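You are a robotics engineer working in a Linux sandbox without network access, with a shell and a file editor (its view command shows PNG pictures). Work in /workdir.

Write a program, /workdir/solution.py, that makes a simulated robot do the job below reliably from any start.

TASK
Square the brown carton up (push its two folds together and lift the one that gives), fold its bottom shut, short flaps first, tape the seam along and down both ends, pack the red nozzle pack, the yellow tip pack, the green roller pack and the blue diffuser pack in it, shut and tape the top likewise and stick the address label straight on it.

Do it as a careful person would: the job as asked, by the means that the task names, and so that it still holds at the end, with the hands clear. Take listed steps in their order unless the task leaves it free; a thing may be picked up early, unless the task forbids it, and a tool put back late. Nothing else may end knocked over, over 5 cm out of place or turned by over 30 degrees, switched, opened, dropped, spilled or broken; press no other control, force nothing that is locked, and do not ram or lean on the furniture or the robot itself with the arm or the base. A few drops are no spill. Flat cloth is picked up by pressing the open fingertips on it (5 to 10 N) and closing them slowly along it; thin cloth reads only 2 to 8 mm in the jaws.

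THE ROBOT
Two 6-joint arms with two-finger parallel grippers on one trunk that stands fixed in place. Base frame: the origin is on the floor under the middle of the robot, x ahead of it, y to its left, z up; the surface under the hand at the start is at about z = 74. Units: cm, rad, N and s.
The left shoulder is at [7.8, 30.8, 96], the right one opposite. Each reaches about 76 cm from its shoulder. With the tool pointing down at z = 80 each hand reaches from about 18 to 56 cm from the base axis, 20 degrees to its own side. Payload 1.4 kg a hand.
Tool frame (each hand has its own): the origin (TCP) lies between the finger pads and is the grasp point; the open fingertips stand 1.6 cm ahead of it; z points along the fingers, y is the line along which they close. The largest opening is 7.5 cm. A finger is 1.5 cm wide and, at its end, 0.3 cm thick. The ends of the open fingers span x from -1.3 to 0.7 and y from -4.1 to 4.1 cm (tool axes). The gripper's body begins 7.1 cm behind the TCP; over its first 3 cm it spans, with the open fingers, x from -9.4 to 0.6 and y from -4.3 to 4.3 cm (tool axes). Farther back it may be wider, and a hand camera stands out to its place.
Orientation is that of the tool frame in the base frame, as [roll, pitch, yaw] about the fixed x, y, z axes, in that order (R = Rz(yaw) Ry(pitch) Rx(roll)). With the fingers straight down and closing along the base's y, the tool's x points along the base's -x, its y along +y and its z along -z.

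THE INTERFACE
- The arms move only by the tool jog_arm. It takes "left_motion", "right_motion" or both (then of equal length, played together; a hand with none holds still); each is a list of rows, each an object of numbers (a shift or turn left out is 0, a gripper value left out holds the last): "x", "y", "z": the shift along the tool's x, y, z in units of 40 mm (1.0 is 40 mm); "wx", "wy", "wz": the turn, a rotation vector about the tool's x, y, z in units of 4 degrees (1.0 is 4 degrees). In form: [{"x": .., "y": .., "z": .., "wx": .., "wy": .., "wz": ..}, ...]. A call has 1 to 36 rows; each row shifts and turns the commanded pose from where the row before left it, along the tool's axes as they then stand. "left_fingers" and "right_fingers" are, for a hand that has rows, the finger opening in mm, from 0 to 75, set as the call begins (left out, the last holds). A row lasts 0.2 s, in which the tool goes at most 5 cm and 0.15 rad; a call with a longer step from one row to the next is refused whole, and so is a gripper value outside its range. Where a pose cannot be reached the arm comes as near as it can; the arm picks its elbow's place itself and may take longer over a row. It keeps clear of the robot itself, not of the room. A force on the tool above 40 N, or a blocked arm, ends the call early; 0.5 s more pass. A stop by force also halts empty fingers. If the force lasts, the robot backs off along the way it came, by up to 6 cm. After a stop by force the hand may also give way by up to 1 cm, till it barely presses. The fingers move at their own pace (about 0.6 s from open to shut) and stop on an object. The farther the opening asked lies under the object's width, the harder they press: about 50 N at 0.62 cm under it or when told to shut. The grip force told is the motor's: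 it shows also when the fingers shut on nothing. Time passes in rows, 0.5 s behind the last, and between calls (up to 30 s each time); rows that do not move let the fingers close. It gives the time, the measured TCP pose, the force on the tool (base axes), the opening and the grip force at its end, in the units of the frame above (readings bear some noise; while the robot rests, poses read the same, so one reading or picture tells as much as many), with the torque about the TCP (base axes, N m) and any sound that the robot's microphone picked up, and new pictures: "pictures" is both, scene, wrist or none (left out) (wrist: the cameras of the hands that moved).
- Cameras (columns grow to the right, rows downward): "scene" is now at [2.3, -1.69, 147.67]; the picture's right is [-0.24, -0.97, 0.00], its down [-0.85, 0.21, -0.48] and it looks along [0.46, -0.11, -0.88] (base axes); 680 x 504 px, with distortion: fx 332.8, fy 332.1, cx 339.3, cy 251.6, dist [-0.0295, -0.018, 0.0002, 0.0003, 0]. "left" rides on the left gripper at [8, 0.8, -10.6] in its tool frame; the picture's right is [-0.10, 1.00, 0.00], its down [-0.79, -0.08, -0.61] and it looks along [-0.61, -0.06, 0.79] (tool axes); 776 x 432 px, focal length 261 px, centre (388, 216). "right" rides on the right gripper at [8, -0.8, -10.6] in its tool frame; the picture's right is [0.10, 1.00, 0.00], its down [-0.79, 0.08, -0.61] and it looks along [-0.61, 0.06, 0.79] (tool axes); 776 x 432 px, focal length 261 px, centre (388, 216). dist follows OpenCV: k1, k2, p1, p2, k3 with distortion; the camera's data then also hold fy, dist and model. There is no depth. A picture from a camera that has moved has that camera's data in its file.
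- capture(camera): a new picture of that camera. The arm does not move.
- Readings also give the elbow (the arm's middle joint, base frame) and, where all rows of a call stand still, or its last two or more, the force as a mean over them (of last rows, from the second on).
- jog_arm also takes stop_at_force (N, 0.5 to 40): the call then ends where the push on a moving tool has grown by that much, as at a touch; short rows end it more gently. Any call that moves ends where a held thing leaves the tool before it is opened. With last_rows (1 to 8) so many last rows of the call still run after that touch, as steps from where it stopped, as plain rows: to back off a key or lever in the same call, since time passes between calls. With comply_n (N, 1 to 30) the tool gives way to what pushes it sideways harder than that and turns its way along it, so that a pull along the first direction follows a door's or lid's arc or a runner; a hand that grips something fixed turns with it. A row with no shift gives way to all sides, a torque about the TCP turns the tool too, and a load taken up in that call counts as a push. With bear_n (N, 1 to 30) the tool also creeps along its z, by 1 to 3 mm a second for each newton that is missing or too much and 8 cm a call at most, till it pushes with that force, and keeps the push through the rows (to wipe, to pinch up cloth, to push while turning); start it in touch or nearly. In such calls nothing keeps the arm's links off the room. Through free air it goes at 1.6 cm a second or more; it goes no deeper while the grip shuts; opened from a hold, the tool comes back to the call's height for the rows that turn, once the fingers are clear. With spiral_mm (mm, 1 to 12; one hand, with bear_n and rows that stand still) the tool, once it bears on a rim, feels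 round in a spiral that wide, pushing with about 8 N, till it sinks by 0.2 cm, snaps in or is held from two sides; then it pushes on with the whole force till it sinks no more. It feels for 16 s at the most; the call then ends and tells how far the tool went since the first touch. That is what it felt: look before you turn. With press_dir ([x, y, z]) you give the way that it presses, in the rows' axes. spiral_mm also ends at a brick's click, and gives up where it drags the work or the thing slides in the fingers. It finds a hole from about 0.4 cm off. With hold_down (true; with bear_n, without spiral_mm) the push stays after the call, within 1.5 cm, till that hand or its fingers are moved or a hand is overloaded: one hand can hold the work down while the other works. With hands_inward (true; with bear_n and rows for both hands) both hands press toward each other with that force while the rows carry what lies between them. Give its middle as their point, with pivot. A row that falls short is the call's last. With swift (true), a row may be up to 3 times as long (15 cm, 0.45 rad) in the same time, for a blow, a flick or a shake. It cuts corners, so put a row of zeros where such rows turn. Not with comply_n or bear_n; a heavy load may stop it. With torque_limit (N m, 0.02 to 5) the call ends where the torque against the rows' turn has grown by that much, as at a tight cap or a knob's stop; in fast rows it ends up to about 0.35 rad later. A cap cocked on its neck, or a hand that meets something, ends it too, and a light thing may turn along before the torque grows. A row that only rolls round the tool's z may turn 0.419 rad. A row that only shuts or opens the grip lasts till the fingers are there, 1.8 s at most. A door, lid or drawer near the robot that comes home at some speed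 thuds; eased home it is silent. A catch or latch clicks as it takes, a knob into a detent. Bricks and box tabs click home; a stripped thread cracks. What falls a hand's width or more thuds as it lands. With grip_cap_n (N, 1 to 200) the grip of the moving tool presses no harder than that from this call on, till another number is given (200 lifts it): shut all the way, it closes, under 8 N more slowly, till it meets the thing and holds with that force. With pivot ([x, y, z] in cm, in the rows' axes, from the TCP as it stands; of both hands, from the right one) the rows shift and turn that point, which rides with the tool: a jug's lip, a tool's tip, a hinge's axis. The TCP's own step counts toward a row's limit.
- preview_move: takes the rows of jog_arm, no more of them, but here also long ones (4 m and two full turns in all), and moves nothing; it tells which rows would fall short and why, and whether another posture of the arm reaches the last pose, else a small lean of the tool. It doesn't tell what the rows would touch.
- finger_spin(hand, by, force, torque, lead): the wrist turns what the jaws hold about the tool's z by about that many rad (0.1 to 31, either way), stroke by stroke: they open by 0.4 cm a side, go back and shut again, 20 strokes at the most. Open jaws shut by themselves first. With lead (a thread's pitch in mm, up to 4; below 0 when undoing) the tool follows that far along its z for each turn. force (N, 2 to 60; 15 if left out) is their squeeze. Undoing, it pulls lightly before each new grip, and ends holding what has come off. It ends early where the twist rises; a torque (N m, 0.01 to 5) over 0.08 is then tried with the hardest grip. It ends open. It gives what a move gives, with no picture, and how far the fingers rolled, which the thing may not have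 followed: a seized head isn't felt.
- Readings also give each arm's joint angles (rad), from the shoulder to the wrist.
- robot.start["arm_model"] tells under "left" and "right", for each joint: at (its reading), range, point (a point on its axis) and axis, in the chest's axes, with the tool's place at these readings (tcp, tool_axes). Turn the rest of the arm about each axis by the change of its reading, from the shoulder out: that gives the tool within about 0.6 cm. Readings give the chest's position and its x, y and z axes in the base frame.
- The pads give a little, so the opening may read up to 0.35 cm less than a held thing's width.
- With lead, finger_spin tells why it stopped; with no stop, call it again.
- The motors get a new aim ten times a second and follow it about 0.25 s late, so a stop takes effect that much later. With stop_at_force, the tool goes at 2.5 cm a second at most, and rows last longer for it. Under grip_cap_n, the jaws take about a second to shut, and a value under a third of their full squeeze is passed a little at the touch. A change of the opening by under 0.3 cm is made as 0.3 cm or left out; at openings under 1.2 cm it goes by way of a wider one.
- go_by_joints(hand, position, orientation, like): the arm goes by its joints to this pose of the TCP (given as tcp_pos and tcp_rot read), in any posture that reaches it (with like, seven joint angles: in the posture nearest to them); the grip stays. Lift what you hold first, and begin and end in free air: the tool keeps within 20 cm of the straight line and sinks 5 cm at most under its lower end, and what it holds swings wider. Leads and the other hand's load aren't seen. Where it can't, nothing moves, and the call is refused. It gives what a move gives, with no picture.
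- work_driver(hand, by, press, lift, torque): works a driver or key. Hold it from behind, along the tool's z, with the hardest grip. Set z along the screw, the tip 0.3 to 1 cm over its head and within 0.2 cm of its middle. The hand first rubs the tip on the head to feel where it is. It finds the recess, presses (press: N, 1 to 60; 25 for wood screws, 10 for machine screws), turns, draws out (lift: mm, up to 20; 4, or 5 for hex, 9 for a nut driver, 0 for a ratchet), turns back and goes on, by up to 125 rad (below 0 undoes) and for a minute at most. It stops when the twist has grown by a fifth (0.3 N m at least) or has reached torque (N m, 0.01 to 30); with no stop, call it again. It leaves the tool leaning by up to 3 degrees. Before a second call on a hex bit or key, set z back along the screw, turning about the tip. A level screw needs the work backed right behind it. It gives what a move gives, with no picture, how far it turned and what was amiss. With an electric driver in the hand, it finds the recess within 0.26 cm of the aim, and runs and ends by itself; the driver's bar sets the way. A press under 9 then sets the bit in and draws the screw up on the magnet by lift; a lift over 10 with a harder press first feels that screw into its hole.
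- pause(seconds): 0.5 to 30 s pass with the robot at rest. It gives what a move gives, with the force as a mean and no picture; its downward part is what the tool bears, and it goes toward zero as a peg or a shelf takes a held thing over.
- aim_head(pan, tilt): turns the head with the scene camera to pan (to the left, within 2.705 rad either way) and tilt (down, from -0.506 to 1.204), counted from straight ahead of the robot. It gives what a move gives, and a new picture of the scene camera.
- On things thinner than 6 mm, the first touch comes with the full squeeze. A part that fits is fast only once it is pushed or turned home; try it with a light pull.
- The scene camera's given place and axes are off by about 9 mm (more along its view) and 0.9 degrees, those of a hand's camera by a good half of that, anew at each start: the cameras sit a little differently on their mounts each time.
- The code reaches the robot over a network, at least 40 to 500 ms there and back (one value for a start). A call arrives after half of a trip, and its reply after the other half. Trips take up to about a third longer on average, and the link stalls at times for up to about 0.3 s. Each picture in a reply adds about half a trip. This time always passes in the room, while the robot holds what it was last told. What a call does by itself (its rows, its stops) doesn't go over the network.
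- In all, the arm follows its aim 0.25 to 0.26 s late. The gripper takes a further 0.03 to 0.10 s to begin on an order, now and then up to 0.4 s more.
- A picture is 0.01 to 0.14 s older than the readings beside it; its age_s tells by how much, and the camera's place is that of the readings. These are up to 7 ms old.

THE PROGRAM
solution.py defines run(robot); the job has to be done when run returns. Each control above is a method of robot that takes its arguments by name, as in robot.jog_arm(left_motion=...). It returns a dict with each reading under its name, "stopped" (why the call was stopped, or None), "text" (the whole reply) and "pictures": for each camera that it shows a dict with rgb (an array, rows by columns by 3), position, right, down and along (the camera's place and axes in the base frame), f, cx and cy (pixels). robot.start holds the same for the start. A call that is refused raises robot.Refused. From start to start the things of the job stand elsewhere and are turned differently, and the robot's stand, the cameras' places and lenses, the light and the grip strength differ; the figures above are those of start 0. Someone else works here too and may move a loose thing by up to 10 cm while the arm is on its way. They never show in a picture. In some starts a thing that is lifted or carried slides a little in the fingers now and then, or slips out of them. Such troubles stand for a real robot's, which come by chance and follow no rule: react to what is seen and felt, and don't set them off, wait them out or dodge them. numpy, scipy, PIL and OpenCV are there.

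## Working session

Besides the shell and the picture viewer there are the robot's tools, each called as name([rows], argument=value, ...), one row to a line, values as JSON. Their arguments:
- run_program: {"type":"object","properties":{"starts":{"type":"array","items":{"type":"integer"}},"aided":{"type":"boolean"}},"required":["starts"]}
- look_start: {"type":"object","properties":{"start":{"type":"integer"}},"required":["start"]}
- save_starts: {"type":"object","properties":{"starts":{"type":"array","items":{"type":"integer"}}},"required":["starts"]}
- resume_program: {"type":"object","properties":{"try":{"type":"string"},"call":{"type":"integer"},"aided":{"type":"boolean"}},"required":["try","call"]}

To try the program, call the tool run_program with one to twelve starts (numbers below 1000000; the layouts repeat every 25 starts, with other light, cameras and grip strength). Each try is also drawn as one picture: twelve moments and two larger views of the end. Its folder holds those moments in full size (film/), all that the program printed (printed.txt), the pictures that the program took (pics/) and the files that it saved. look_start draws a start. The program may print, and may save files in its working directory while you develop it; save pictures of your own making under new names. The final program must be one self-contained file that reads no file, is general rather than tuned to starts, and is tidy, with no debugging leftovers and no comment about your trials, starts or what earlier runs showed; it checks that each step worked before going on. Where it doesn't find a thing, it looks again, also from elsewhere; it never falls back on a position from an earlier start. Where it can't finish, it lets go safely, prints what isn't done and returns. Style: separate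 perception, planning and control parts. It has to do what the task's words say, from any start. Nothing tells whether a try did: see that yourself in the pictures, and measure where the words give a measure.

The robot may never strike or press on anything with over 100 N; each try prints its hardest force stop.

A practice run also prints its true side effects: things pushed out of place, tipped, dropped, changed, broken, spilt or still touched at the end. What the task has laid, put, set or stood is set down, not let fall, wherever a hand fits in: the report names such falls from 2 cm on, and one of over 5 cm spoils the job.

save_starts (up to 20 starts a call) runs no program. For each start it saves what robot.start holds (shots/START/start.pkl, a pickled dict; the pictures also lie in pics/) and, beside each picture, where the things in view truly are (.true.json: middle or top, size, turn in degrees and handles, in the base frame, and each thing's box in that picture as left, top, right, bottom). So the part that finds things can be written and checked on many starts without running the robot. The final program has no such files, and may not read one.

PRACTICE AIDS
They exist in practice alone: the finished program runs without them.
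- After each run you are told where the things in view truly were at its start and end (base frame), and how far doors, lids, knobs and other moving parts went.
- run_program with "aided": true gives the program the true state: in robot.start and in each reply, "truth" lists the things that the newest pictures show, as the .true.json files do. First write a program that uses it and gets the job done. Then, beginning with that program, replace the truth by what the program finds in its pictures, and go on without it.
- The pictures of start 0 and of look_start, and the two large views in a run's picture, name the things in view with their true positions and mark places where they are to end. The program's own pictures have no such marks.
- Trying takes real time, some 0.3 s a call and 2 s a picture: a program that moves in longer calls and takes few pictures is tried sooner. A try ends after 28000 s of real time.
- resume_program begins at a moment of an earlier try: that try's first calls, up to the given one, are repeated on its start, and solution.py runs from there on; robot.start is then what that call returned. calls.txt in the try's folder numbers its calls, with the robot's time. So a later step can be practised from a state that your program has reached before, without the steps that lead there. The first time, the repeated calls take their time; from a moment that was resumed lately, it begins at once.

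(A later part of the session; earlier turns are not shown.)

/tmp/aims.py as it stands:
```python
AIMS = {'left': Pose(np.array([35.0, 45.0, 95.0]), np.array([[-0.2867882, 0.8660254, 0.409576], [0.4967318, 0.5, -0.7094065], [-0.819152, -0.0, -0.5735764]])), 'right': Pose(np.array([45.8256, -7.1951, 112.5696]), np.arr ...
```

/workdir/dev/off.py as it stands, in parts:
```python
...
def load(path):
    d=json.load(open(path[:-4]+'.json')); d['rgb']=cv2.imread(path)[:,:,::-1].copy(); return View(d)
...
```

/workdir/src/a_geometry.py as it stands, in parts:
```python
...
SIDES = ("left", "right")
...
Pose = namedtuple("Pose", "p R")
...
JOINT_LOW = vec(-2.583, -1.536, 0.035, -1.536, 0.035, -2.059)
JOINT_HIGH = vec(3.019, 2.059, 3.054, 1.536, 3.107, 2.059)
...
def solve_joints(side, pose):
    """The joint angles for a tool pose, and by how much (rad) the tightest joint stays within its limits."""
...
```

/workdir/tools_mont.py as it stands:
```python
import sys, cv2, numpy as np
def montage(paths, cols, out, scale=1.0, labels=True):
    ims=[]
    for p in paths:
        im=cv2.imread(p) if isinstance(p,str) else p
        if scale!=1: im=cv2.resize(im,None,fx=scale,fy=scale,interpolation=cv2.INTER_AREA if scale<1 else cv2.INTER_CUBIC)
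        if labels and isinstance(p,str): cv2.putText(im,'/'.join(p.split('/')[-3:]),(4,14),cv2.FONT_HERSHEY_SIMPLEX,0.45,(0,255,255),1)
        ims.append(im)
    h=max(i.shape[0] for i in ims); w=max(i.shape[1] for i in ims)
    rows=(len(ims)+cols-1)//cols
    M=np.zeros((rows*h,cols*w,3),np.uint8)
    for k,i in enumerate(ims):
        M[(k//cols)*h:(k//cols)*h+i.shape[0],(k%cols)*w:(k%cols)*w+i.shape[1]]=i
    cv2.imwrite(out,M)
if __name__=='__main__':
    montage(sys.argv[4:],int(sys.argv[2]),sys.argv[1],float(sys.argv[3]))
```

```bash
cd /workdir && cat dev/rig.py dev/s_fold.py dev/s_clamp.py dev/s_tape.py dev/e22.py mk.sh aims.py sc.py dry.py
```

```text
np.set_printoptions(precision=2, suppress=True, linewidth=170)
import pickle


class Rig(Arms):
    """dev: logging and truth"""
    def __init__(self, robot):
        super().__init__(robot)
        self.T = {}; self.n = 0; self.log = []; self.tlog = []; self.quiet = True
        self.note(robot.start)

    def send(self, paths, fingers, options):
        ok = super().send(paths, fingers, options)
        self.n += 1
        self.log.append((self.n, {s: tuple(a) for s, a in self.aim.items()}, {k: v for k, v in self.reply.items() if k != 'pictures'}))
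        pickle.dump(self.log, open('log.pkl', 'wb'))
        self.note(self.reply)
        if not ok: print('#%d NOT WHOLE' % self.n, self.reply['stopped'], [l for l in self.reply['text'].split('\n') if 'reach' in l])
        if not self.quiet:
            for s in paths: self.report(s)
        return ok

    def move(self, goals, **k):
        for s, g in goals.items():
            m = [solve_joints(s, p) for p in (g if isinstance(g, list) else [g])]
            i = int(np.argmin([x[1] for x in m]))
            if m[i][1] < 0: print('!! unreachable #%d' % (self.n + 1), s, i, len(m), round(m[i][1], 2), m[i][0])
        return super().move(goals, **k)

    def report(self, s):
        p, R = self.pose(s)
        print('#%d' % self.n, s[0], p.round(1), 'e', (p - self.aim[s].p).round(1), np.degrees(turn_of(R @ self.aim[s].R.T)).round(0), 'F', self.force(s), 'g', self.opening(s), self.reply.get('sound') or '')

    def pause(self, seconds):
        super().pause(seconds); self.n += 1

    def note(self, x):
        if x.get('truth'):
            self.T.update({t['name'].replace('brown carton ', ''): t for t in x['truth']})
            self.tlog.append((self.n, x['truth']))
            pickle.dump(self.tlog, open('truth.pkl', 'wb'))
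            self.fresh = [t['name'].replace('brown carton ', '') for t in x['truth']]

    def snap(self, tag='', cam='scene', show=True):
        x = self.robot.capture(camera=cam)
        self.n += 1
        self.note(x)
        if show and x.get('truth'):
            c = self.T.get('brown carton')
            names = {'left wall': 'th'}
            print('  #%d' % self.n, tag, c and (c['centre'], c['yaw'], c['tilt']), ' '.join('%s=%.0f' % (names.get(k) or k[0] + k.split()[1][0].upper(), self.T[k]['now']) for k in sorted(self.fresh) if 'now' in self.T[k] and (k == 'left wall' or ('flap' in k and abs(self.T[k]['now']) > 1))))
        return x

    def by(self, side, *d):
        return shifted(self.aim[side], vec(*d))

    def blocks(self):
        out = [block(t['centre'], t['yaw'], t['size']) for k, t in self.T.items() if 'pack' in k or 'gun' in k]
        if 'address label' in self.T:
            t = self.T['address label']; out.append(block(vec(*t['centre'][:2], 77.75) + rot_z(t['yaw']) @ vec(0, 1.4, 0), t['yaw'], (12, 14.5, 7.5)))
        return out


def seq(items):
    return {s: [i[s] for i in items] for s in items[0]}


def flaps_line(r, tag):
    c = r.T['brown carton']; i = r.T.get('left wall', {'now': 0, 'centre': [0, 0, 0]}); j = r.T.get('right wall', i)
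    print(r.n, tag, c['centre'], i['centre'][2], j['centre'][2], c['yaw'] + 90, c['tilt'], 'th', i['now'], ' '.join('%s=%.0f' % (k[0] + k.split()[1][0].upper(), r.T[k]['now']) for k in sorted(r.T) if 'flap' in k and abs(r.T[k]['now']) > 2.5),
          *[x for s in SIDES for x in (r.point(s).round(1), exerted(s, r.aim[s], r.pose(s), r.point(s)).round(1))])


def standing(r):
    if 'dry' not in r.reply and ('right wall' not in r.fresh or 'left wall' not in r.fresh) or 'right wall' not in r.T:
        c = r.T['brown carton']; R = rot_z(c['yaw'] + 90)
        return Pose(vec(*c['centre'][:2], TABLE) + R @ vec(7.67, -0.3, 0), R)
    i = r.T['left wall']; j = r.T['right wall']
    p = (vec(*i['centre']) + j['centre']) / 2; d = vec(*i['centre']) - j['centre']
    return Pose(vec(p[0], p[1], TABLE), rot_z(wrap(math.degrees(math.atan2(d[1], d[0])) - 90, 180)))


def best_lean(side, box, points, pitch=40, yaw=90):
    options = [(min(reach_margin(side, *[placing(p, box.R @ pointing(a, INWARD[side] * b)) for p in points]), 0.1) - 0.001 * (abs(a - pitch) + abs(b - yaw)), a, b)
               for a in range(pitch - 10, pitch + 26, 5) for b in range(yaw - 60, yaw + 1, 10)]
    m, a, b = max(options); print(side, 'lean', round(m, 3), a, b)
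    return box.R @ pointing(a, INWARD[side] * b)


def fold_short(r, top, holds=(3,), over=145):
    box = standing(r); W = lambda x, y, z: box.p + box.R @ vec(x, y, z)
    def tip(s, a, rad=6.0): return W(0, -INWARD[s] * (11.15 - rad * sin(a) + 0.9 * cos(a)), top + rad * cos(a) + 0.4 * sin(a))
    def axes(s, a): return box.R @ pointing(np.interp(a, (60, 130), (40, 24)), INWARD[s] * 90)
    at = lambda a: {s: placing(tip(s, a), axes(s, a)) for s in SIDES}
    def pushing(a):
        F = 3.5 * min(a / 50, 1)
        return {s: bearing(s, at(a)[s], tip(s, a), box.R @ vec(0, INWARD[s] * cos(a), -sin(a)) * F) for s in SIDES}
    for s in SIDES:
        r.travel(s, at(-30)[s], r.blocks() + [Block(W(0, 0, (top + 7.8) / 2), box.R, vec(7.85, 11.35, (top + 7.8) / 2))], 0.0)
    r.settle(at(-30))
    for h in holds:
        r.move(seq([pushing(a) for a in (0, 20, 40, 60, 80, 100, 120, over)]), step=1.2); r.snap(show=False); flaps_line(r, 'in')
        r.settle(at(over)); flaps_line(r, 'settled'); print(tip('left', over), tip('right', over))
        r.pause(h)
        r.move(seq([at(a) for a in (120, 100, 80, 60, 30)]), step=1.2); r.snap(show=False); flaps_line(r, 'rest %s' % h)
    r.move(at(-30))


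def solid_of(r, top, high=7.5):
    box = standing(r)
    return r.blocks() + [Block(box.p + UP * (top + high) / 2, box.R, vec(7.85, 11.35, (top + high) / 2))]


def fold_one(r, top, s, F=8.0, hold=6):
    o = SIDES[s == 'left']
    box = standing(r); W = lambda x, y, z: box.p + box.R @ vec(x, y, z)
    D = lambda x, y, z: box.R @ vec(x, y, z)
    m = INWARD[s]
    def tip(a):
        rad = np.interp(a, (45, 90), (5.6, 5.0))
        return W(m * (7.7 - rad * sin(a) + 0.5 * cos(a)), 0.5 * m, top + rad * cos(a) + 0.3 * sin(a))
    R = box.R @ pointing(45, m * 55)
    def pushing(a, f):
        d = np.interp(a, (0, 15, 75, 90), (10, 12, 68, 90))
        return bearing(s, placing(tip(a), R), tip(a), D(-m * cos(d), 0, -sin(d)) * f)
    wall = W(-8.2, -1.0, top - 1.5) if o == 'left' else W(8.8, 1.5, top - 2.0)
    Rb = box.R @ (pointing(55, -35) if o == 'left' else pointing(50, 75))
    brace = lambda f: bearing(o, placing(wall, Rb), wall, D(m * f, 0, 0))
    start = {o: shifted(brace(0), D(-2 * m, 0, 0)), s: shifted(pushing(0, 0), D(m * (2.5 + 0.5 * m), 0, 0.5))}
    for h in (s, o): r.travel(h, start[h], solid_of(r, top, 7.5), 0.0)
    r.settle(start)
    for a, f in ((0, 2), (15, 6 - 0.7 * m), (30, 7.2 - 0.7 * m), (45, F), (60, F), (75, F), (90, 10)):
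        r.move({o: brace(0.85 * f * cos(a)), s: pushing(a, f)}, step=0.8); r.snap(show=False); flaps_line(r, '%s a%d' % (s, a))
    r.pause(hold)
    r.move({s: [pushing(a, 0) for a in (75, 55, 35)] + [shifted(pushing(30, 0), D(m * 1.5, 0, 1.5))], o: start[o]}, step=1.5); r.snap(show=False); flaps_line(r, 'rest')


def straddle(r, top, s0=3.0, F=20):
    box = standing(r); W = lambda x, y, z: box.p + box.R @ vec(x, y, z)
    R = box.R @ pointing(40, -90)
    at = lambda z, f: bearing('left', placing(W(0, s0, top + z), R), W(0, s0, top + z), -UP * f)
    r.travel('left', at(6.5, 0), solid_of(r, top, 5), 7.5)
    r.settle({'left': at(6.5, 0)})
    for z, f in ((3, 6), (1.5, 14), (0.3, F)):
        r.move({'left': at(z, f)}, step=0.8); r.snap(show=False); flaps_line(r, 'hold %s' % z)
    r.grip('left', 4.0); r.snap(show=False); flaps_line(r, 'narrow')


GRASP = Pose(vec(-5.8, -1.75, -0.8), pointing(-12, 180))
ROLLER = vec(14.15, -5.05, 0)


def gun_balls():
    pts = [(3.75 + 3 * cos(a), 0.85 + 3 * sin(a), 0, 3.0) for a in range(0, 360, 60)] + [(14.15, -5.05, z, 1.3) for z in (-1.7, 1.7)] + [(11.5, -2.8, 0, 2.8)] + [(x, -1.75, 0, 1.6) for x in (-14, -11, -8)]
    pts = np.array(pts, float)
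    return np.column_stack([(pts[:, :3] - GRASP.p) @ GRASP.R, pts[:, 3]])


def fetch_gun(r, top):
    g = r.T['red tape gun']; Rg = rot_z(g['yaw']); P = vec(*g['centre']) + Rg @ GRASP.p
    turn = next(t for t in range(0, 30, 2) if reach_margin('right', *[Pose(P + UP * z, rot_z(t) @ Rg @ GRASP.R) for z in (0, 10)]) > 0.03)
    R = rot_z(turn) @ Rg @ GRASP.R; print('gun', g['centre'], g['yaw'], 'turn', turn)
    r.travel('right', Pose(P + UP * 7, R), solid_of(r, top, 0), 7.5)
    r.settle({'right': Pose(P + UP * 7, R)})
    r.move({'right': r.by('right', 0, 0, -7)}, step=1.5); r.settle({'right': Pose(P, R)})
    r.grip('right', 0, grip_cap_n=200); r.report('right')
    r.move({'right': r.by('right', 0, 0, 10)}, step=1.5); r.snap(show=False); print(r.T['red tape gun'])
    r.load['right'] = gun_balls()


def gun_axes(m, lam):
    h = np.cross(UP, m); x = -(UP * cos(lam) + m * sin(lam))
    return np.column_stack([x, np.cross(h, x), h])


def gun_pose(box, s, z, lam, F=(0, 0), x=0.0):
    m = box.R[:, 1]; R = gun_axes(m, lam); o = box.p + box.R @ vec(x, s, z)
    pose = Pose(o + R @ (GRASP.p - ROLLER), R @ GRASP.R)
    a = bearing('right', pose, o + R @ vec(-12, 4, 0), UP * 5.0)
    b = bearing('right', pose, o, m * F[0] + UP * F[1])
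    return Pose(a.p + b.p - pose.p, a.R @ pose.R.T @ b.R)


def gun_line(r, box, tag):
    p, R = r.pose('right'); Rg = R @ GRASP.R.T; o = p + Rg @ (ROLLER - GRASP.p)
    g = r.T['red tape gun']; b = standing(r)
    print(r.n, tag, 'roller', (box.R.T @ (o - box.p)).round(1), 'true c - read c', (vec(*g['centre']) - (p - Rg @ GRASP.p)).round(1), 'box', b.p[:2].round(1), r.T['brown carton']['yaw'], r.T['brown carton']['tilt'],
          ' '.join('%s=%.0f' % (k[0] + k.split()[1][0].upper(), r.T[k]['now']) for k in sorted(r.T) if 'flap' in k and k[0] in 'fb' and abs(r.T[k]['now']) > 2.5),
          'F', exerted('right', r.aim['right'], r.pose('right'), o).round(1), [k for k in r.fresh if 'tape' in k and 'gun' not in k], r.reply.get('sound') or '')


def read_roller(r):
    p, R = r.pose('right')
    return p + R @ GRASP.R.T @ (ROLLER - GRASP.p)


def true_gun(r):
    g = r.T['red tape gun']; c = vec(*g['centre']); Rg = r.pose('right').R @ GRASP.R.T
    a, b = unit(Rg @ vec(-9.35, -1.75, 0)), unit(vec(*g['handles'][0]) - c)
    return Pose(c, turned_by(np.cross(a, b)) @ Rg)


def true_roller(r):
    g = true_gun(r)
    return g.p + g.R @ ROLLER


def gun_line(r, box, tag):
    o = read_roller(r); b = standing(r); g = true_gun(r); x = box.R.T @ g.R[:, 0]; z = box.R.T @ g.R[:, 2]
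    F = exerted('right', r.aim['right'], r.pose('right'), o)
    w = exerted('right', bearing('right', r.pose('right'), o + g.R @ vec(-12, 4, 0), UP * 5.0), r.pose('right'), o)
    print(r.n, tag, 'true', (box.R.T @ (true_roller(r) - box.p)).round(1), 'off', (box.R.T @ (true_roller(r) - o)).round(1), 'lam %.0f roll %.0f yaw %.0f' % (np.degrees(np.arctan2(-x[1], -x[2])), np.degrees(np.arcsin(z[2])), np.degrees(np.arcsin(-z[1]))), 'box', b.p[:2].round(1), r.T['brown carton']['yaw'], r.T['brown carton']['tilt'],
          ' '.join('%s=%.0f' % (k[0] + k.split()[1][0].upper(), r.T[k]['now']) for k in sorted(r.T) if 'flap' in k and k[0] in 'fb' and abs(r.T[k]['now']) > 3.5),
          'F', (box.R.T @ (F - w)).round(1), [k for k in r.fresh if 'tape' in k and 'gun' not in k] or '', r.reply.get('sound') or '')


Hold = namedtuple("Hold", "pitch lean")


def squeeze_pose(side, frame, hold, gap=0.0, force=0.0, load=0.0):
    forward, inward = rot_y(-hold.pitch), INWARD[side] * LEFT
    R = tool_axes(forward @ -UP * cos(hold.lean) + inward * sin(hold.lean), forward @ -AHEAD)
    point = frame.p - frame.R @ inward * (11.35 + gap)
    pose = placing(point, frame.R @ R, vec(0.0, 0.3 * INWARD[side], 1.6))
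    return bearing(side, pose, point, frame.R @ inward * force + UP * load) if force else pose


def plan_holds(frames, solid, blocks, F, opening):
    holds = {}
    for s in SIDES:
        best = []; hand = hand_balls(s, opening)
        for lean in (24, 30, 40, 50, 60):
            for pitch in range(-30, 100, 10):
                h = Hold(pitch, lean)
                poses = [squeeze_pose(s, f, h, 0, F) for f in frames] + [squeeze_pose(s, f, h, 3) for f in (frames[0], frames[-1])]
                m = reach_margin(s, *poses)
                if m < -0.3: continue
                balls = arm_balls(s, squeeze_pose(s, frames[0], h), hand)
                room = min([clearance(balls[balls[:, 3] > 0], solid) + 1] + [clearance(arm_balls(s, p, hand), blocks + [TABLE_BLOCK]) for p in poses])
                best.append((round(min(m, 0.2, (room - 1.0) / 10), 3) - 0.0005 * abs(lean - 40) - 0.0001 * abs(pitch - 30), round(m, 2), round(float(room), 1), h))
        holds[s] = max(best)[-1]
        print(s, max(best))
    return holds


def squeeze_along(r, frames, solid, F=5, watch=False, opening=0.0):
    H = plan_holds(frames, solid, r.blocks(), F, opening)
    at = lambda f, gap, force=0: {s: squeeze_pose(s, f, H[s], gap, force) for s in SIDES}
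    for s in SIDES: r.travel(s, at(frames[0], 3)[s], solid + r.blocks(), opening)
    r.settle(at(frames[0], 3))
    r.move(seq([at(frames[0], 0), at(frames[0], -0.4, F)]), step=1, turn=3)
    if watch:
        for f in frames[1:]:
            r.move(at(f, -0.4, F), step=1, turn=3); r.snap(show=False); flaps_line(r, 'sq')
    else:
        r.move(seq([at(f, -0.4, F) for f in frames[1:]]), step=1, turn=3)
    r.move(seq([at(frames[-1], 0), at(frames[-1], 3)]), step=1, turn=3); r.snap(show=False); flaps_line(r, 'shifted')


def yaw_of(R):
    return math.degrees(math.atan2(R[1, 0], R[0, 0]))


def shift_box(r, top, x, y, yaw, high=5, F=5, watch=False):
    box = standing(r); C = box.p + UP * (top - 4.5); y0 = yaw_of(box.R)
    E = vec(x, y, C[2])
    frames = [Pose(C + (E - C) * t, rot_z(y0 + (yaw - y0) * t)) for t in np.linspace(0, 1, 4)]
    squeeze_along(r, frames, solid_of(r, top, high)[-1:], F, watch)


def hold_down(r, box, top, avoid, F=20):
    def full(side, pose, hand):
        pl = arm_chain(side, solve_joints(side, pose)[0])[0]
        return np.vstack([arm_balls(side, pose, hand)] + [np.r_[pl[1] + (pl[2] - pl[1]) * t, 4.0] for t in (.25, .5, .75)])
    G = np.vstack([full('right', p, r.hand('right')[::2]) for p in avoid]); LH = hand_balls('left', 0)
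    best = []
    for px, ps in ((3, -5), (3, -2), (3, 1)):
        pt = box.p + box.R @ vec(px, ps, top)
        for pitch in (30, 40, 50):
            for az in range(-115, -30, 15):
                pose = placing(pt, pointing(pitch, az))
                m = reach_margin('left', pose, bearing('left', pose, pt, -UP * F), shifted(pose, UP * 3))
                if m > 0.03: best.append((round(ball_clearance(full('left', pose, LH), G), 1), round(m, 2), px, ps, pitch, az))
    _, _, px, ps, pitch, az = max(best); print('hold', max(best))
    pt = box.p + box.R @ vec(px, ps, top); pose = placing(pt, pointing(pitch, az))
    r.travel('left', shifted(pose, UP * 3), solid_of(r, top, 0), 0.0, keep=2.0)
    r.move({'left': [pose, bearing('left', pose, pt, -UP * F)]}, step=0.8)


def tape(r, top):
    box = standing(r)
    r.travel('right', gun_pose(box, -16, top - 5, -10), solid_of(r, top, 0)); r.snap(show=False); gun_line(r, box, 'ready')
    fix = vec(0, 0, 0); drift = vec(0, 0, 0)
    dry = 'dry' in r.reply
    true = lambda: box.R.T @ ((read_roller(r) if dry else true_roller(r)) - box.p)
    def go(s, z, lam, F=(0, 0), pic=False, step=0.6, learn=(0, 0, 0), show=True):
        r.move({'right': gun_pose(box, s + fix[1] + drift[1], z + fix[2] + drift[2], lam, F, fix[0] + drift[0])}, step=step, turn=4); r.snap(show=False)
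        if show: gun_line(r, box, '%.1f %.1f %s' % (s, z, F))
        if pic: r.snap(cam='left', show=False)
        if not dry:
            drift[:] += learn * (vec(0, s, z) - true())
            fix[:] = box.R.T @ (read_roller(r) - true_roller(r))
    go(-15, top - 5.5, -10, show=False)
    go(-14, top - 5.5, -10, learn=vec(.7, .5, .5))
    go(-12.55, top - 5.5, -10, (5, 0))
    go(-12.55, top - 0.5, -10, (4, 0), learn=vec(.5, 0, 0))
    for k in range(8):
        go(-12.55, top + 0.4 * k, -10, (3.5, 0))
        if true()[1] > -11.6: break
    drift[1:] = 0
    go(-10, top + 1.2, -10, (0, -5), learn=vec(.7, 0, 0))
    go(-7, top + 1.2, -5, (0, -6), learn=vec(.7, 0, 0))
    go(-4, top + 1.2, 0, (0, -6), learn=vec(.5, 0, 0))
    r.move({'left': [r.pose('left'), shifted(r.pose('left'), box.R @ vec(2, 2, 4))]}, step=1.2)
    r.travel('left', Pose(vec(42, 38, 98), pointing(55, -70)), solid_of(r, top, 0))
    go(0, top + 1.2, 15, (0, -6), learn=vec(.5, 0, 0))
    go(4, top + 1.2, 35, (0, -6), learn=vec(.5, 0, 0))
    go(7.5, top + 1.2, 55, (0, -6), learn=vec(.5, 0, 0))
    hold_down(r, box, top, [gun_pose(box, s, z, lam) for s, z, lam in ((8, top + 1.2, 55), (12.5, top, 55), (12.5, top - 6, 55), (13, top - 6, 25))])
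    go(9.5, top + 1.2, 55, (0, -7), True, learn=vec(.5, 0, 0))
    for k in range(8):
        go(10.5 + 0.5 * k, top + 1.2, 55, (0, -7))
        if true()[2] < top + 0.1: break
    z = true()[2]
    go(12.55, z, 55, (-5, 0), True)
    go(12.55, top - 3, 55, (-5, 0), learn=vec(.5, 0, 0))
    go(12.55, top - 6, 55, (-5, 0), True)
    go(12.55, top - 7, 45, (-4, 0))
    go(12.55, top - 7, 35, (-3, 0), True)
    go(13.0, top - 7, 25, (-3, 0), True)
    go(17, top - 7, 25, (0, 0), True)
    go(19, top + 3, 25, (0, 0), True, step=1.5)
def run(robot):
    r = Rig(robot)
    r.pause(0.5); r.snap()
    shift_box(r, 17.6, 44.5, -8, 57, F=6, watch=True)
    if 'dry' in r.reply:
        for k, y in (('left wall', 11), ('right wall', -11)): r.T[k]['centre'] = list(vec(44.5, -8, 86.6) + rot_z(57) @ vec(0, y, 0))
    straddle(r, 17.6)
    fetch_gun(r, 17.6)
    tape(r, 17.85)
cd /workdir; cat src/a_geometry.py dev/cam.py src/c_planning.py src/d_control.py dev/rig.py "$@" | sed 's/Rot\.from/Rotation.from/g' > solution.py
#!/usr/bin/env python3
# usage: aims.py run local -> code that restores the aims
import sys,glob,pickle,numpy as np
log=pickle.load(open(glob.glob('/workdir/runs/%03d_*'%int(sys.argv[1]))[0]+'/log.pkl','rb'))
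n,a,_=[e for e in log if e[0]<=int(sys.argv[2])][-1]
print('AIMS = {'+', '.join("'%s': Pose(np.array(%s), np.array(%s))"%(s,np.round(v[0],4).tolist(),np.round(v[1],7).tolist()) for s,v in a.items())+'}  # %d'%n)
#!/usr/bin/env python3
# usage: sc.py run cam cols scale x0,y0,x1,y1 [indices...]
import sys,glob,cv2
from tools_mont import montage
d=glob.glob('/workdir/runs/%03d_*'%int(sys.argv[1]))[0]
fs=sorted(glob.glob(d+'/pics/*_%s.png'%sys.argv[2])) if sys.argv[2]!='film' else sorted(glob.glob(d+'/film/*.png'))
if len(sys.argv)>6: fs=[fs[int(i)] for i in sys.argv[6:]]
ims=[]
for f in fs:
    im=cv2.imread(f)
    if sys.argv[2] in('left','right'): im=cv2.rotate(im,cv2.ROTATE_180)
    if sys.argv[5]!='-':
        x0,y0,x1,y1=map(int,sys.argv[5].split(',')); im=im[y0:y1,x0:x1]
    k=float(sys.argv[4]); im=cv2.resize(im,None,fx=k,fy=k,interpolation=cv2.INTER_CUBIC if k>1 else cv2.INTER_AREA)
    cv2.putText(im,f.split('/')[-1][:-4],(4,14),cv2.FONT_HERSHEY_SIMPLEX,0.45,(0,255,255),1); ims.append(im)
montage(ims,int(sys.argv[3]),'/workdir/v/m.png')
#!/usr/bin/env python3
# dry.py START [RUN CALL]: runs solution.py on a kinematic stand-in that only follows the rows
import sys,pickle,json,glob,os,numpy as np
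from scipy.spatial.transform import Rotation as Rot
s=int(sys.argv[1]); st=pickle.load(open(f'/workdir/shots/{s}/start.pkl','rb'))
tr={}
for c in ['scene','right','left']:
    for t in json.load(open(f'/workdir/shots/{s}/pics/000_{c}.true.json'))['things']: tr[t['name']]=t
st['truth']=list(tr.values())
if len(sys.argv)>2:
    log=pickle.load(open(glob.glob('/workdir/runs/%03d_*/log.pkl'%int(sys.argv[2]))[0],'rb'))
    k=int(sys.argv[3]) if len(sys.argv)>3 else 10**9
    for n,_,x in log:
        if n<=k:
            st.update(x)
    import re
    d=glob.glob('/workdir/runs/%03d_*/'%int(sys.argv[2]))[0]
    if os.path.exists(d+'truth.pkl'):
        for n,T in pickle.load(open(d+'truth.pkl','rb')):
            if n<=k+1: tr.update({t['name']:t for t in T})
    if os.environ.get('CARTON'):
        x,y,yaw=map(float,os.environ['CARTON'].split(',')); tr['brown carton'].update(centre=[x,y,74.2],yaw=yaw)
    st['truth']=list(tr.values())
class R:
    class Refused(Exception): pass
    start=st
    def __init__(s): s.x=dict(st,dry=1)
    def jog_arm(s,**k):
        s.x=dict(s.x); s.x['stopped']=None; s.x['text']=''
        for h in ('left','right'):
            p=np.array(s.x[h+'_tcp_pos'],float); Q=Rot.from_euler('xyz',s.x[h+'_tcp_rot'])
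            for r in k.get(h+'_motion',[]):
                p=p+Q.apply([4*r.get(a,0) for a in 'xyz']); Q=Q*Rot.from_rotvec(np.radians([4*r.get('w'+a,0) for a in 'xyz']))
            s.x[h+'_tcp_pos']=p.tolist(); s.x[h+'_tcp_rot']=Q.as_euler('xyz').tolist()
            if h+'_fingers' in k: s.x[h+'_finger_gap']=k[h+'_fingers']/10
        return s.x
    def capture(s,**k): return s.x
    def pause(s,**k): return s.x
os.makedirs('/tmp/dry',exist_ok=True); os.chdir('/tmp/dry')
g={}; exec(open('/workdir/solution.py').read(),g); g['run'](R())
```

View /workdir/runs/064_start5/film.png

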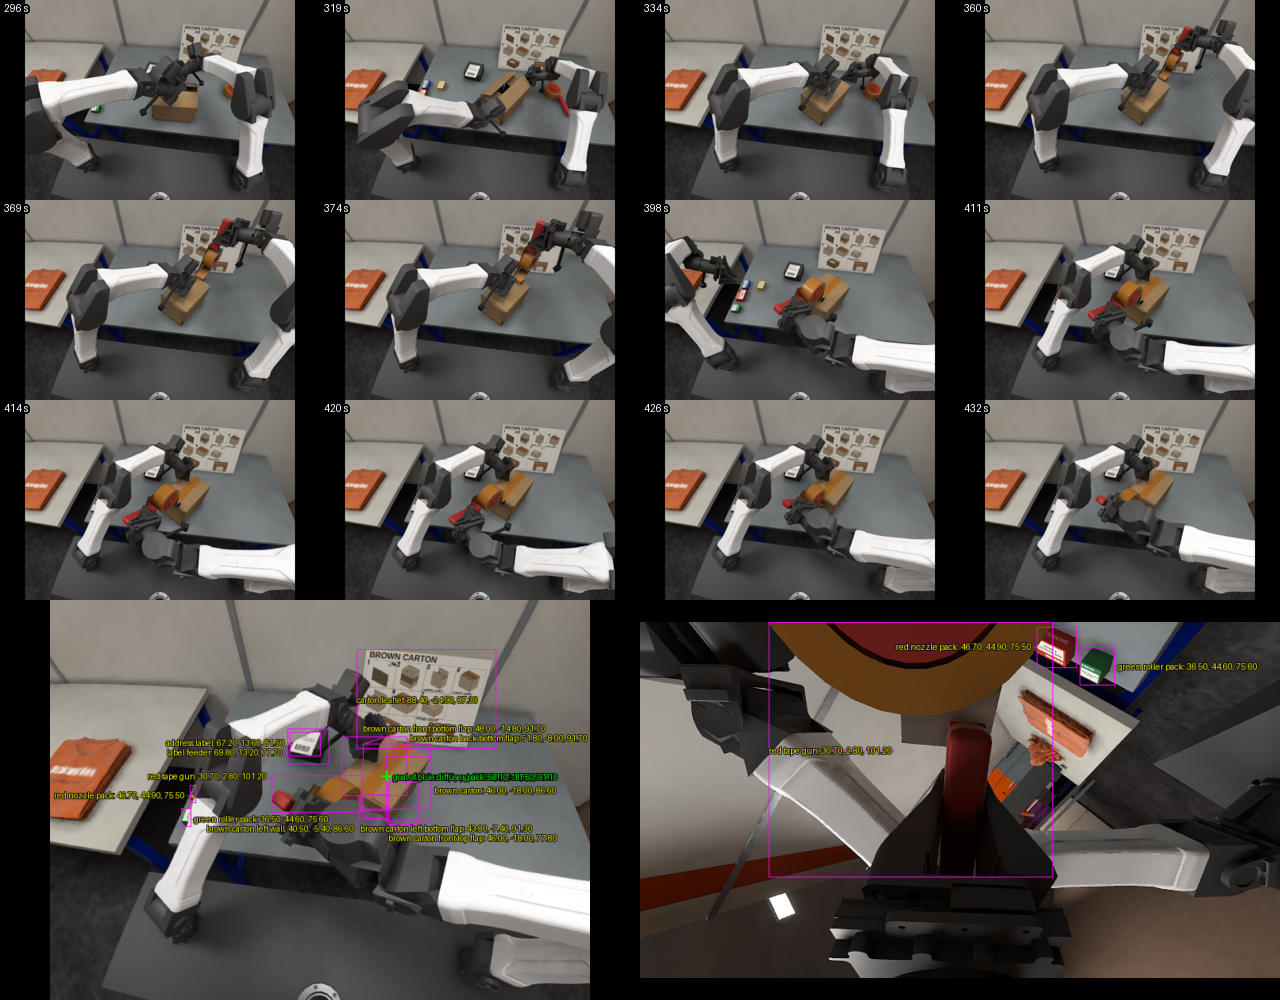

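```bash
cd /workdir && ls runs/064_start5/pics | tr '\n' ' ' && ./sc.py 64 scene 3 2.0 230,130,440,330 -17 -8 -7 -6 -5 -4 -3 -2 -1 && cp v/m.png v/m1.png && ./sc.py 64 left 3 0.55 - && cat runs/064_start5/calls.txt | tail -50 | cut -c1-150
```

```text
200_scene.json 200_scene.png 206_scene.json 206_scene.png 208_scene.json 208_scene.png 210_scene.json 210_scene.png 212_scene.json 212_scene.png 216_scene.json 216_scene.png 218_scene.json 218_scene.png 220_scene.json 220_scene.png 222_scene.json 222_scene.png 228_scene.json 228_scene.png 231_scene.json 231_scene.png 233_scene.json 233_scene.png 235_scene.json 235_scene.png 237_scene.json 237_scene.png 239_scene.json 239_scene.png 241_scene.json 241_scene.png 243_scene.json 243_scene.png 245_scene.json 245_scene.png 247_scene.json 247_scene.png 251_scene.json 251_scene.png 253_scene.json 253_scene.png 255_scene.json 255_scene.png 259_scene.json 259_scene.png 260_left.json 260_left.png 262_scene.json 262_scene.png 264_scene.json 264_scene.png 266_scene.json 266_scene.png 268_scene.json 268_scene.png 270_scene.json 270_scene.png 272_scene.json 272_scene.png 274_scene.json 274_scene.png 276_scene.json 276_scene.png 278_scene.json 278_scene.png 279_left.json 279_left.png 281_scene.json 281_scene.png 283_scene.json 283_scene.png 284_left.json 284_left.png 286_scene.json 286_scene.png 288_scene.json 288_scene.png 289_left.json 289_left.png 291_scene.json 291_scene.png 292_left.json 292_left.png 294_scene.json 294_scene.png 295_left.json 295_left.png 297_scene.json 297_scene.png 298_left.json 298_left.png 207 385.2 s jog_arm
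208 389.2 s jog_arm
209 389.3 s capture
210 393.7 s jog_arm
211 393.8 s capture
212 397.8 s jog_arm
213 397.9 s capture
214 401.1 s jog_arm
215 407.0 s jog_arm
216 408.4 s jog_arm
217 408.5 s capture
218 408.6 s capture
219 409.6 s jog_arm
220 409.7 s capture
221 410.5 s jog_arm
222 410.5 s capture
223 411.4 s jog_arm
224 411.4 s capture
225 412.3 s jog_arm
226 412.3 s capture
227 413.4 s jog_arm
228 413.4 s capture
229 414.2 s jog_arm
230 414.3 s capture
231 415.1 s jog_arm
232 415.2 s capture
233 416.0 s jog_arm
234 416.1 s capture
235 418.5 s jog_arm
236 418.6 s capture
237 418.7 s capture
238 419.7 s jog_arm
239 419.8 s capture
240 421.6 s jog_arm
241 421.7 s capture
242 421.8 s capture
243 423.6 s jog_arm
244 423.7 s capture
245 425.7 s jog_arm
246 425.8 s capture
247 425.9 s capture
248 427.7 s jog_arm
249 427.8 s capture
250 427.9 s capture
251 430.7 s jog_arm
252 430.8 s capture
253 430.9 s capture
254 432.1 s jog_arm
255 432.2 s capture
256 432.3 s capture
```

View /workdir/v/m1.png

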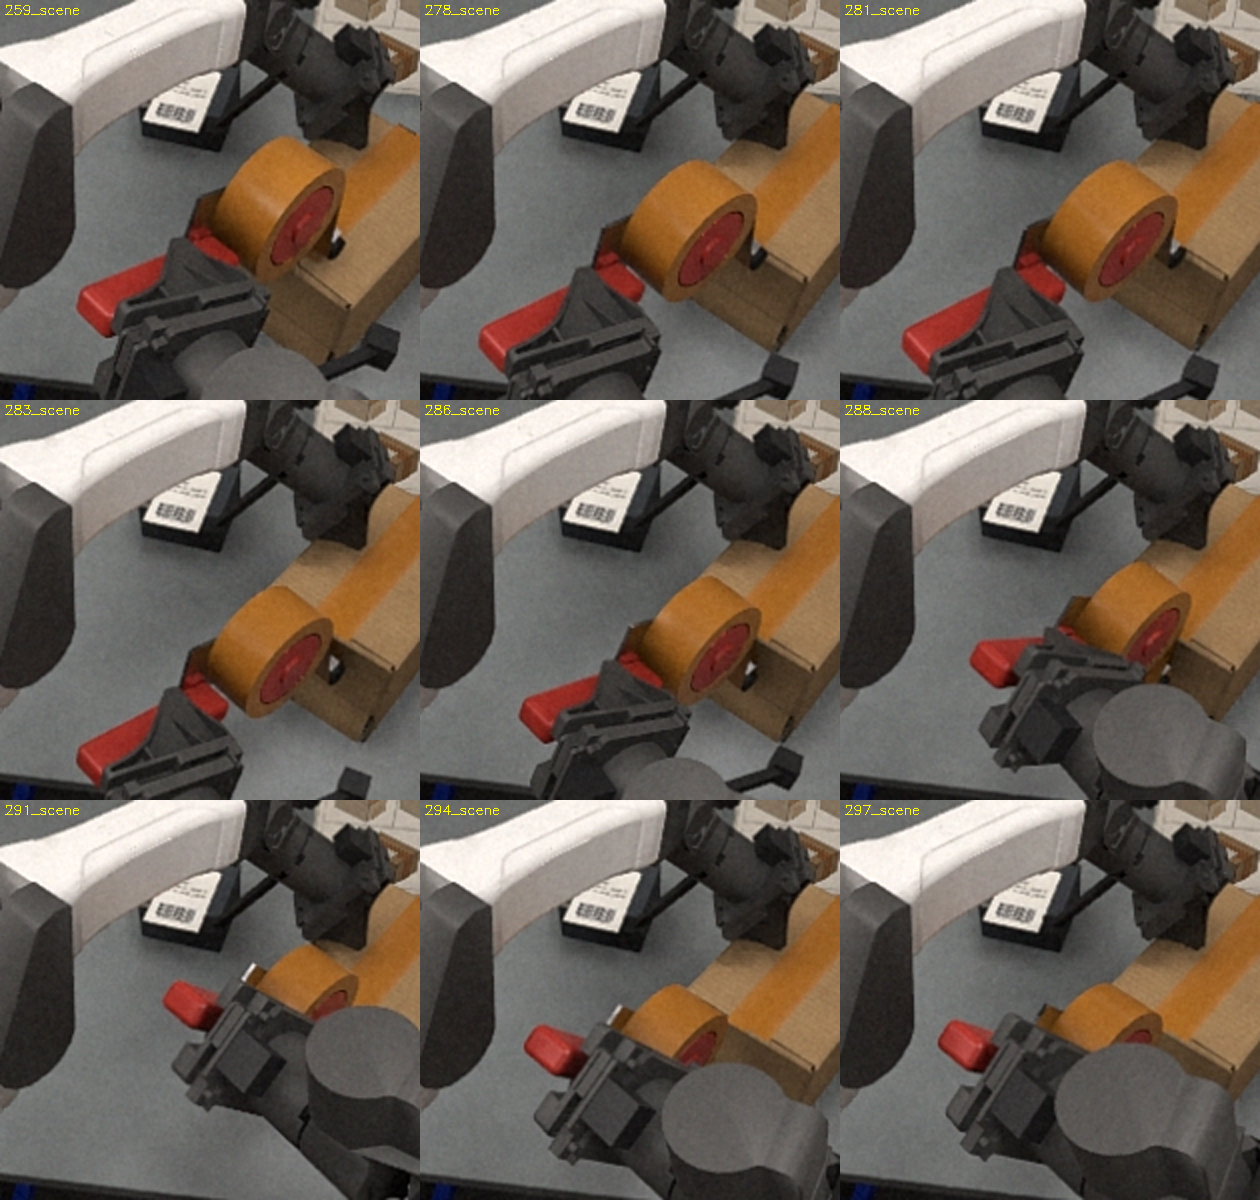

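```bash
cd /workdir && cat > /tmp/a.py <<'E'
import pickle,glob,numpy as np
exec(open('src/a_geometry.py').read()); exec(open('src/c_planning.py').read())
np.set_printoptions(precision=2,suppress=True,linewidth=200)
log=pickle.load(open('runs/064_start5/log.pkl','rb'))
for n,a,x in log:
    if n<50: continue
    out=[n]
    for s in SIDES:
        P=Pose(np.array(x[s+'_tcp_pos']),Rotation.from_euler('xyz',x[s+'_tcp_rot']).as_matrix())
        q=solve_joints(s,P)[0]; qa=solve_joints(s,Pose(*a[s]))[0]
        out+=[np.degrees(q).round(0),np.degrees(qa-q).round(1)]
    print(*out, x['right_contact_force'])
print(np.degrees(JOINT_LOW),np.degrees(JOINT_HIGH))
print([x['text'] for n,a,x in log if n==59])
E
python3 /tmp/a.py; cat dev/reach5.py
```

```text
50 [44. 21. 87. 34. 97.  6.] [ 0.1  0.3 -0.6  0.6 -0.3 -0.3] [ 10.   4.  97.   6.  48. -13.] [ 0.4 -1.1  1.6 -0.7 -0.4 -0.2] [1.2, 0.0, 1.4]
51 [ -30.   26.   81.   87.   36. -108.] [ 0.7  0.1 -0.2 -0.1  0.1  0.8] [ 10.   4.  97.   6.  48. -13.] [ 0.3 -1.   1.6 -0.6 -0.5 -0.2] [0.9, -0.5, 2.0]
52 [ -30.   26.   81.   87.   36. -108.] [ 0.6  0.  -0.2 -0.1  0.1  0.9] [ 26. -11. 113.   3.  66. -21.] [ 0.7 -1.1  1.2  0.2  0.1  0. ] [1.6, 0.1, 1.1]
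54 [ -30.   26.   81.   87.   36. -108.] [ 0.6  0.  -0.2 -0.1  0.1  0.9] [ 52. -18. 126.  -7.  96. -34.] [ 0.9 -0.8  1.   0.   0.2  1.2] [3.2, 1.2, 2.3]
56 [ -30.   26.   81.   87.   36. -108.] [ 0.6 -0.  -0.1 -0.1  0.1  0.9] [ 75.  -9. 136. -27. 122. -50.] [ 1.  -0.2  0.5 -1.3 -0.4  1.7] [0.8, -2.4, 2.1]
58 [ 32.  53.  41.  50.  53. -40.] [ 0.1  0.8 -0.7  0.4 -0.2 -0. ] [ 75.  -9. 136. -27. 122. -50.] [ 1.  -0.1  0.5 -1.3 -0.2  1.7] [0.5, -0.3, 1.1]
59 [ 32.  51.  51.  39.  51. -40.] [0. 0. 0. 0. 0. 0.] [ 75.  -9. 136. -27. 122. -50.] [ 1.  -0.1  0.4 -2.1 -0.5  2.4] [0.5, -0.2, -1.0]
60 [ 32.  51.  51.  39.  51. -40.] [-0.1 -0.   0.3 -0.6 -0.2  0. ] [ 78.  -7. 136. -29. 125. -51.] [ 1.5  0.5  0.2 -0.9 -1.   4.5] [-0.4, -1.3, 1.3]
63 [ 32.  51.  51.  39.  51. -40.] [-0.1  0.1  0.1 -0.4 -0.2 -0. ] [ 79.  -6. 135. -29. 127. -51.] [ 1.4  0.6  0.3 -1.6 -1.6  4.9] [0.6, -3.5, 0.4]
65 [ 32.  51.  51.  40.  51. -40.] [-0.1 -0.   0.3 -0.7 -0.2  0. ] [ 80.  -5. 134. -28. 128. -51.] [ 1.6  0.3  0.5 -1.8 -1.2  5. ] [0.9, -1.1, 1.7]
67 [ 32.  51.  51.  40.  51. -40.] [-0.1 -0.   0.3 -0.7 -0.2  0. ] [ 81.  -5. 134. -28. 129. -51.] [ 1.5  0.2  0.2 -1.5 -1.1  5.2] [-0.5, -0.8, 3.3]
69 [ 32.  51.  51.  39.  51. -40.] [-0.1  0.1  0.1 -0.6 -0.2 -0.1] [ 82.  -4. 134. -29. 130. -51.] [ 1.5  0.3 -0.1 -1.1 -1.5  5.3] [-0.2, -2.3, 2.3]
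71 [ 32.  51.  51.  40.  51. -40.] [-0.1  0.   0.3 -0.8 -0.3  0. ] [ 83.  -3. 133. -29. 131. -51.] [ 1.3  0.2  0.1 -1.4 -1.7  5.5] [0.0, -5.0, 1.0]
73 [ 32.  51.  51.  40.  51. -40.] [-0.1  0.   0.3 -0.8 -0.3  0. ] [ 84.  -2. 132. -28. 132. -51.] [ 1.3  0.4 -0.  -2.  -1.6  5.5] [0.2, -4.4, -1.3]
75 [ 32.  51.  51.  40.  51. -40.] [-0.1 -0.1  0.6 -1.  -0.2  0.1] [ 84.  -2. 132. -28. 132. -51.] [ 1.2  0.1 -0.1 -1.6 -1.6  5.5] [1.1, -1.8, 0.8]
77 [ 32.  51.  51.  40.  51. -40.] [-0.1 -0.   0.4 -0.9 -0.3 -0. ] [ 86.   0. 131. -28. 132. -45.] [ 1.  -1.4 -0.4 -2.  -0.1 -0.5] [0.4, 1.5, -2.5]
79 [ 32.  51.  51.  40.  51. -40.] [-0.1 -0.1  0.5 -1.1 -0.4  0. ] [ 82.   0. 137. -37. 133. -57.] [ 0.6 -0.9 -0.6 -2.6  1.6 -1.2] [-0.4, 1.4, -2.7]
82 [ 32.  51.  51.  40.  51. -40.] [-0.1  0.   0.3 -1.  -0.4 -0. ] [ 81.   1. 138. -41. 133. -57.] [ 0.3 -0.  -0.3 -2.2  1.5 -0.4] [-2.8, 1.5, -2.1]
84 [ 32.  51.  51.  40.  51. -40.] [-0.1  0.   0.4 -1.1 -0.5  0. ] [ 80.   7. 141. -48. 132. -57.] [ 0.9 -0.3 -1.3 -2.9  1.8 -0.7] [-0.8, -1.3, -3.3]
87 [ 32.  51.  51.  40.  51. -40.] [-0.1 -0.1  0.6 -1.4 -0.4  0.1] [ 75.   1. 141. -41. 125. -47.] [ 0.9 -1.3 -0.9 -3.8  1.  -0.7] [-1.4, -2.0, -5.0]
89 [ 32.  51.  51.  40.  51. -40.] [-0.1 -0.   0.6 -1.3 -0.4  0.1] [ 68.  -7. 140. -31. 116. -37.] [ 0.7 -1.3 -1.1 -4.9  0.4 -0.7] [0.6, 0.9, -5.6]
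92 [ 32.  51.  51.  40.  51. -40.] [-0.1  0.1  0.3 -1.1 -0.5 -0. ] [ 60. -11. 136. -25. 106. -29.] [ 0.6 -1.6 -0.5 -6.   0.3  0.3] [0.1, 0.2, -6.0]
95 [ 32.  51.  51.  40.  51. -40.] [-0.1  0.2  0.2 -1.1 -0.5 -0. ] [ 70.  -9. 134. -24. 112. -23.] [ 0.5 -1.3 -0.8 -5.9 -0.1  0.1] [0.7, 0.1, -5.2]
98 [ 32.  51.  51.  40.  51. -40.] [-0.   0.2  0.2 -1.1 -0.6 -0.1] [ 71. -11. 129. -12. 113. -23.] [0. 0. 0. 0. 0. 0.] [0.4, -3.4, -8.4]
[-147.99  -88.01    2.01  -88.01    2.01 -117.97] [172.98 117.97 174.98  88.01 178.02 117.97]
["time_s: 407.0\nleft_tcp_pos: [51.71, -8.23, 93.87]\nleft_tcp_rot: [3.098, 0.921, 1.616]\nleft_contact_force: [-2.1, 1.2, 4.3]\nleft_wrist_torque: [-0.03, -0.02, -0.04]\nleft_finger_gap: 0.0\nleft_grasp_force: 40.2\nleft_joint angles: [0.557, 0.895, 0.0, 0.89, 0.681, 0.888, -0.698]\nleft_elbow: [25.21, 18.09, 112.5]\nright_tcp_pos: [27.58, 5.65, 105.97]\nright_tcp_rot: [-1.752, 0.588, -0.927]\nright_contact_force: [0.5, -0.2, -1.0]\nright_wrist_torque: [0.04, -0.13, 0.04]\nright_finger_gap: 2.18\nright_grasp_force: 57.0\nright_joint angles: [1.309, -0.157, 0.0, 2.368, -0.464, 2.128, -0.881]\nright_elbow: [5.51, -32.01, 122.09]\nleft joints allow a turn about the tool's z of: [1.222, -2.793]\nchest position: [-0.0, -0.02, 96.01]\nchest axes: [[1.0, 0.0, 0.0], [0.0, 1.0, 0.0], [0.0, 0.0, 1.0]]\nhead pan, tilt: [0.127, 0.995]\nstops so far: 1\nstopped in row 23 (left hand): the arm was blocked (hand on something outside); the commanded pose is now the measured one"]
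import sys
exec(open('/workdir/src/a_geometry.py').read()); exec(open('/workdir/src/c_planning.py').read()); exec(open('/workdir/dev/s_fold.py').read())
import itertools
top=17.85
def full(side,pose,hand):
    b=arm_balls(side,pose,hand); pl=arm_chain(side,solve_joints(side,pose)[0])[0]
    return np.vstack([b]+[np.r_[pl[1]+(pl[2]-pl[1])*t,4.0] for t in (.25,.5,.75)])
def clr(a,b):
    return (np.linalg.norm(a[:,None,:3]-b[None,:,:3],axis=2)-a[:,None,3]-b[None,:,3]).min()
GH=np.vstack([hand_balls('right',2.2)[::3],hand_balls('right',2.2)[-18:],gun_balls()]); LH=np.vstack([hand_balls('left',0)[::3],hand_balls('left',0)[-18:]])
for yaw in (15,30,45,60,75):
  for x,y in itertools.product((42,47,52,57),(-22,-15,-8,0)):
    box=Pose(vec(x,y,74),rot_z(yaw))
    first=max((reach_margin('right',*[gun_pose(box,s,z,lam,F) for s,z,F in((-15,top-6,(0,0)),(-12.5,top-6,(5,0)),(-12.5,top+1,(4,0)),(-4,top+1.2,(0,-6)))]),lam) for lam in (-10,0))
    far=[gun_pose(box,s,z,lam,F) for s,z,lam,F in((9,top+1.2,58,(0,-6)),(12.5,top,58,(-4,0)),(12.5,top-6,58,(-4,0)),(13,top-6,28,(-4,0)))]
    mf=reach_margin('right',*far)
    if min(mf,first[0])<0.02: continue
    G=np.vstack([full('right',p,GH) for p in far])
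    best=[]
    for px,ps in ((5,-6),(5,0),(5,6),(0,-6),(0,0)):
      pt=box.p+box.R@vec(px,ps,top)
      for pitch in (10,20,30,40,50,60):
        for az in range(-130,1,15):
          pose=placing(pt,pointing(pitch,az))
          m=reach_margin('left',pose,bearing('left',pose,pt,-UP*15),shifted(pose,UP*3))
          if m>0.03: best.append((round(clr(full('left',pose,LH),G),1),round(m,2),px,ps,pitch,az))
    print(yaw,x,y,'first %.2f lam %d far %.2f'%(first[0],first[1],mf),max(best) if best else None)
```

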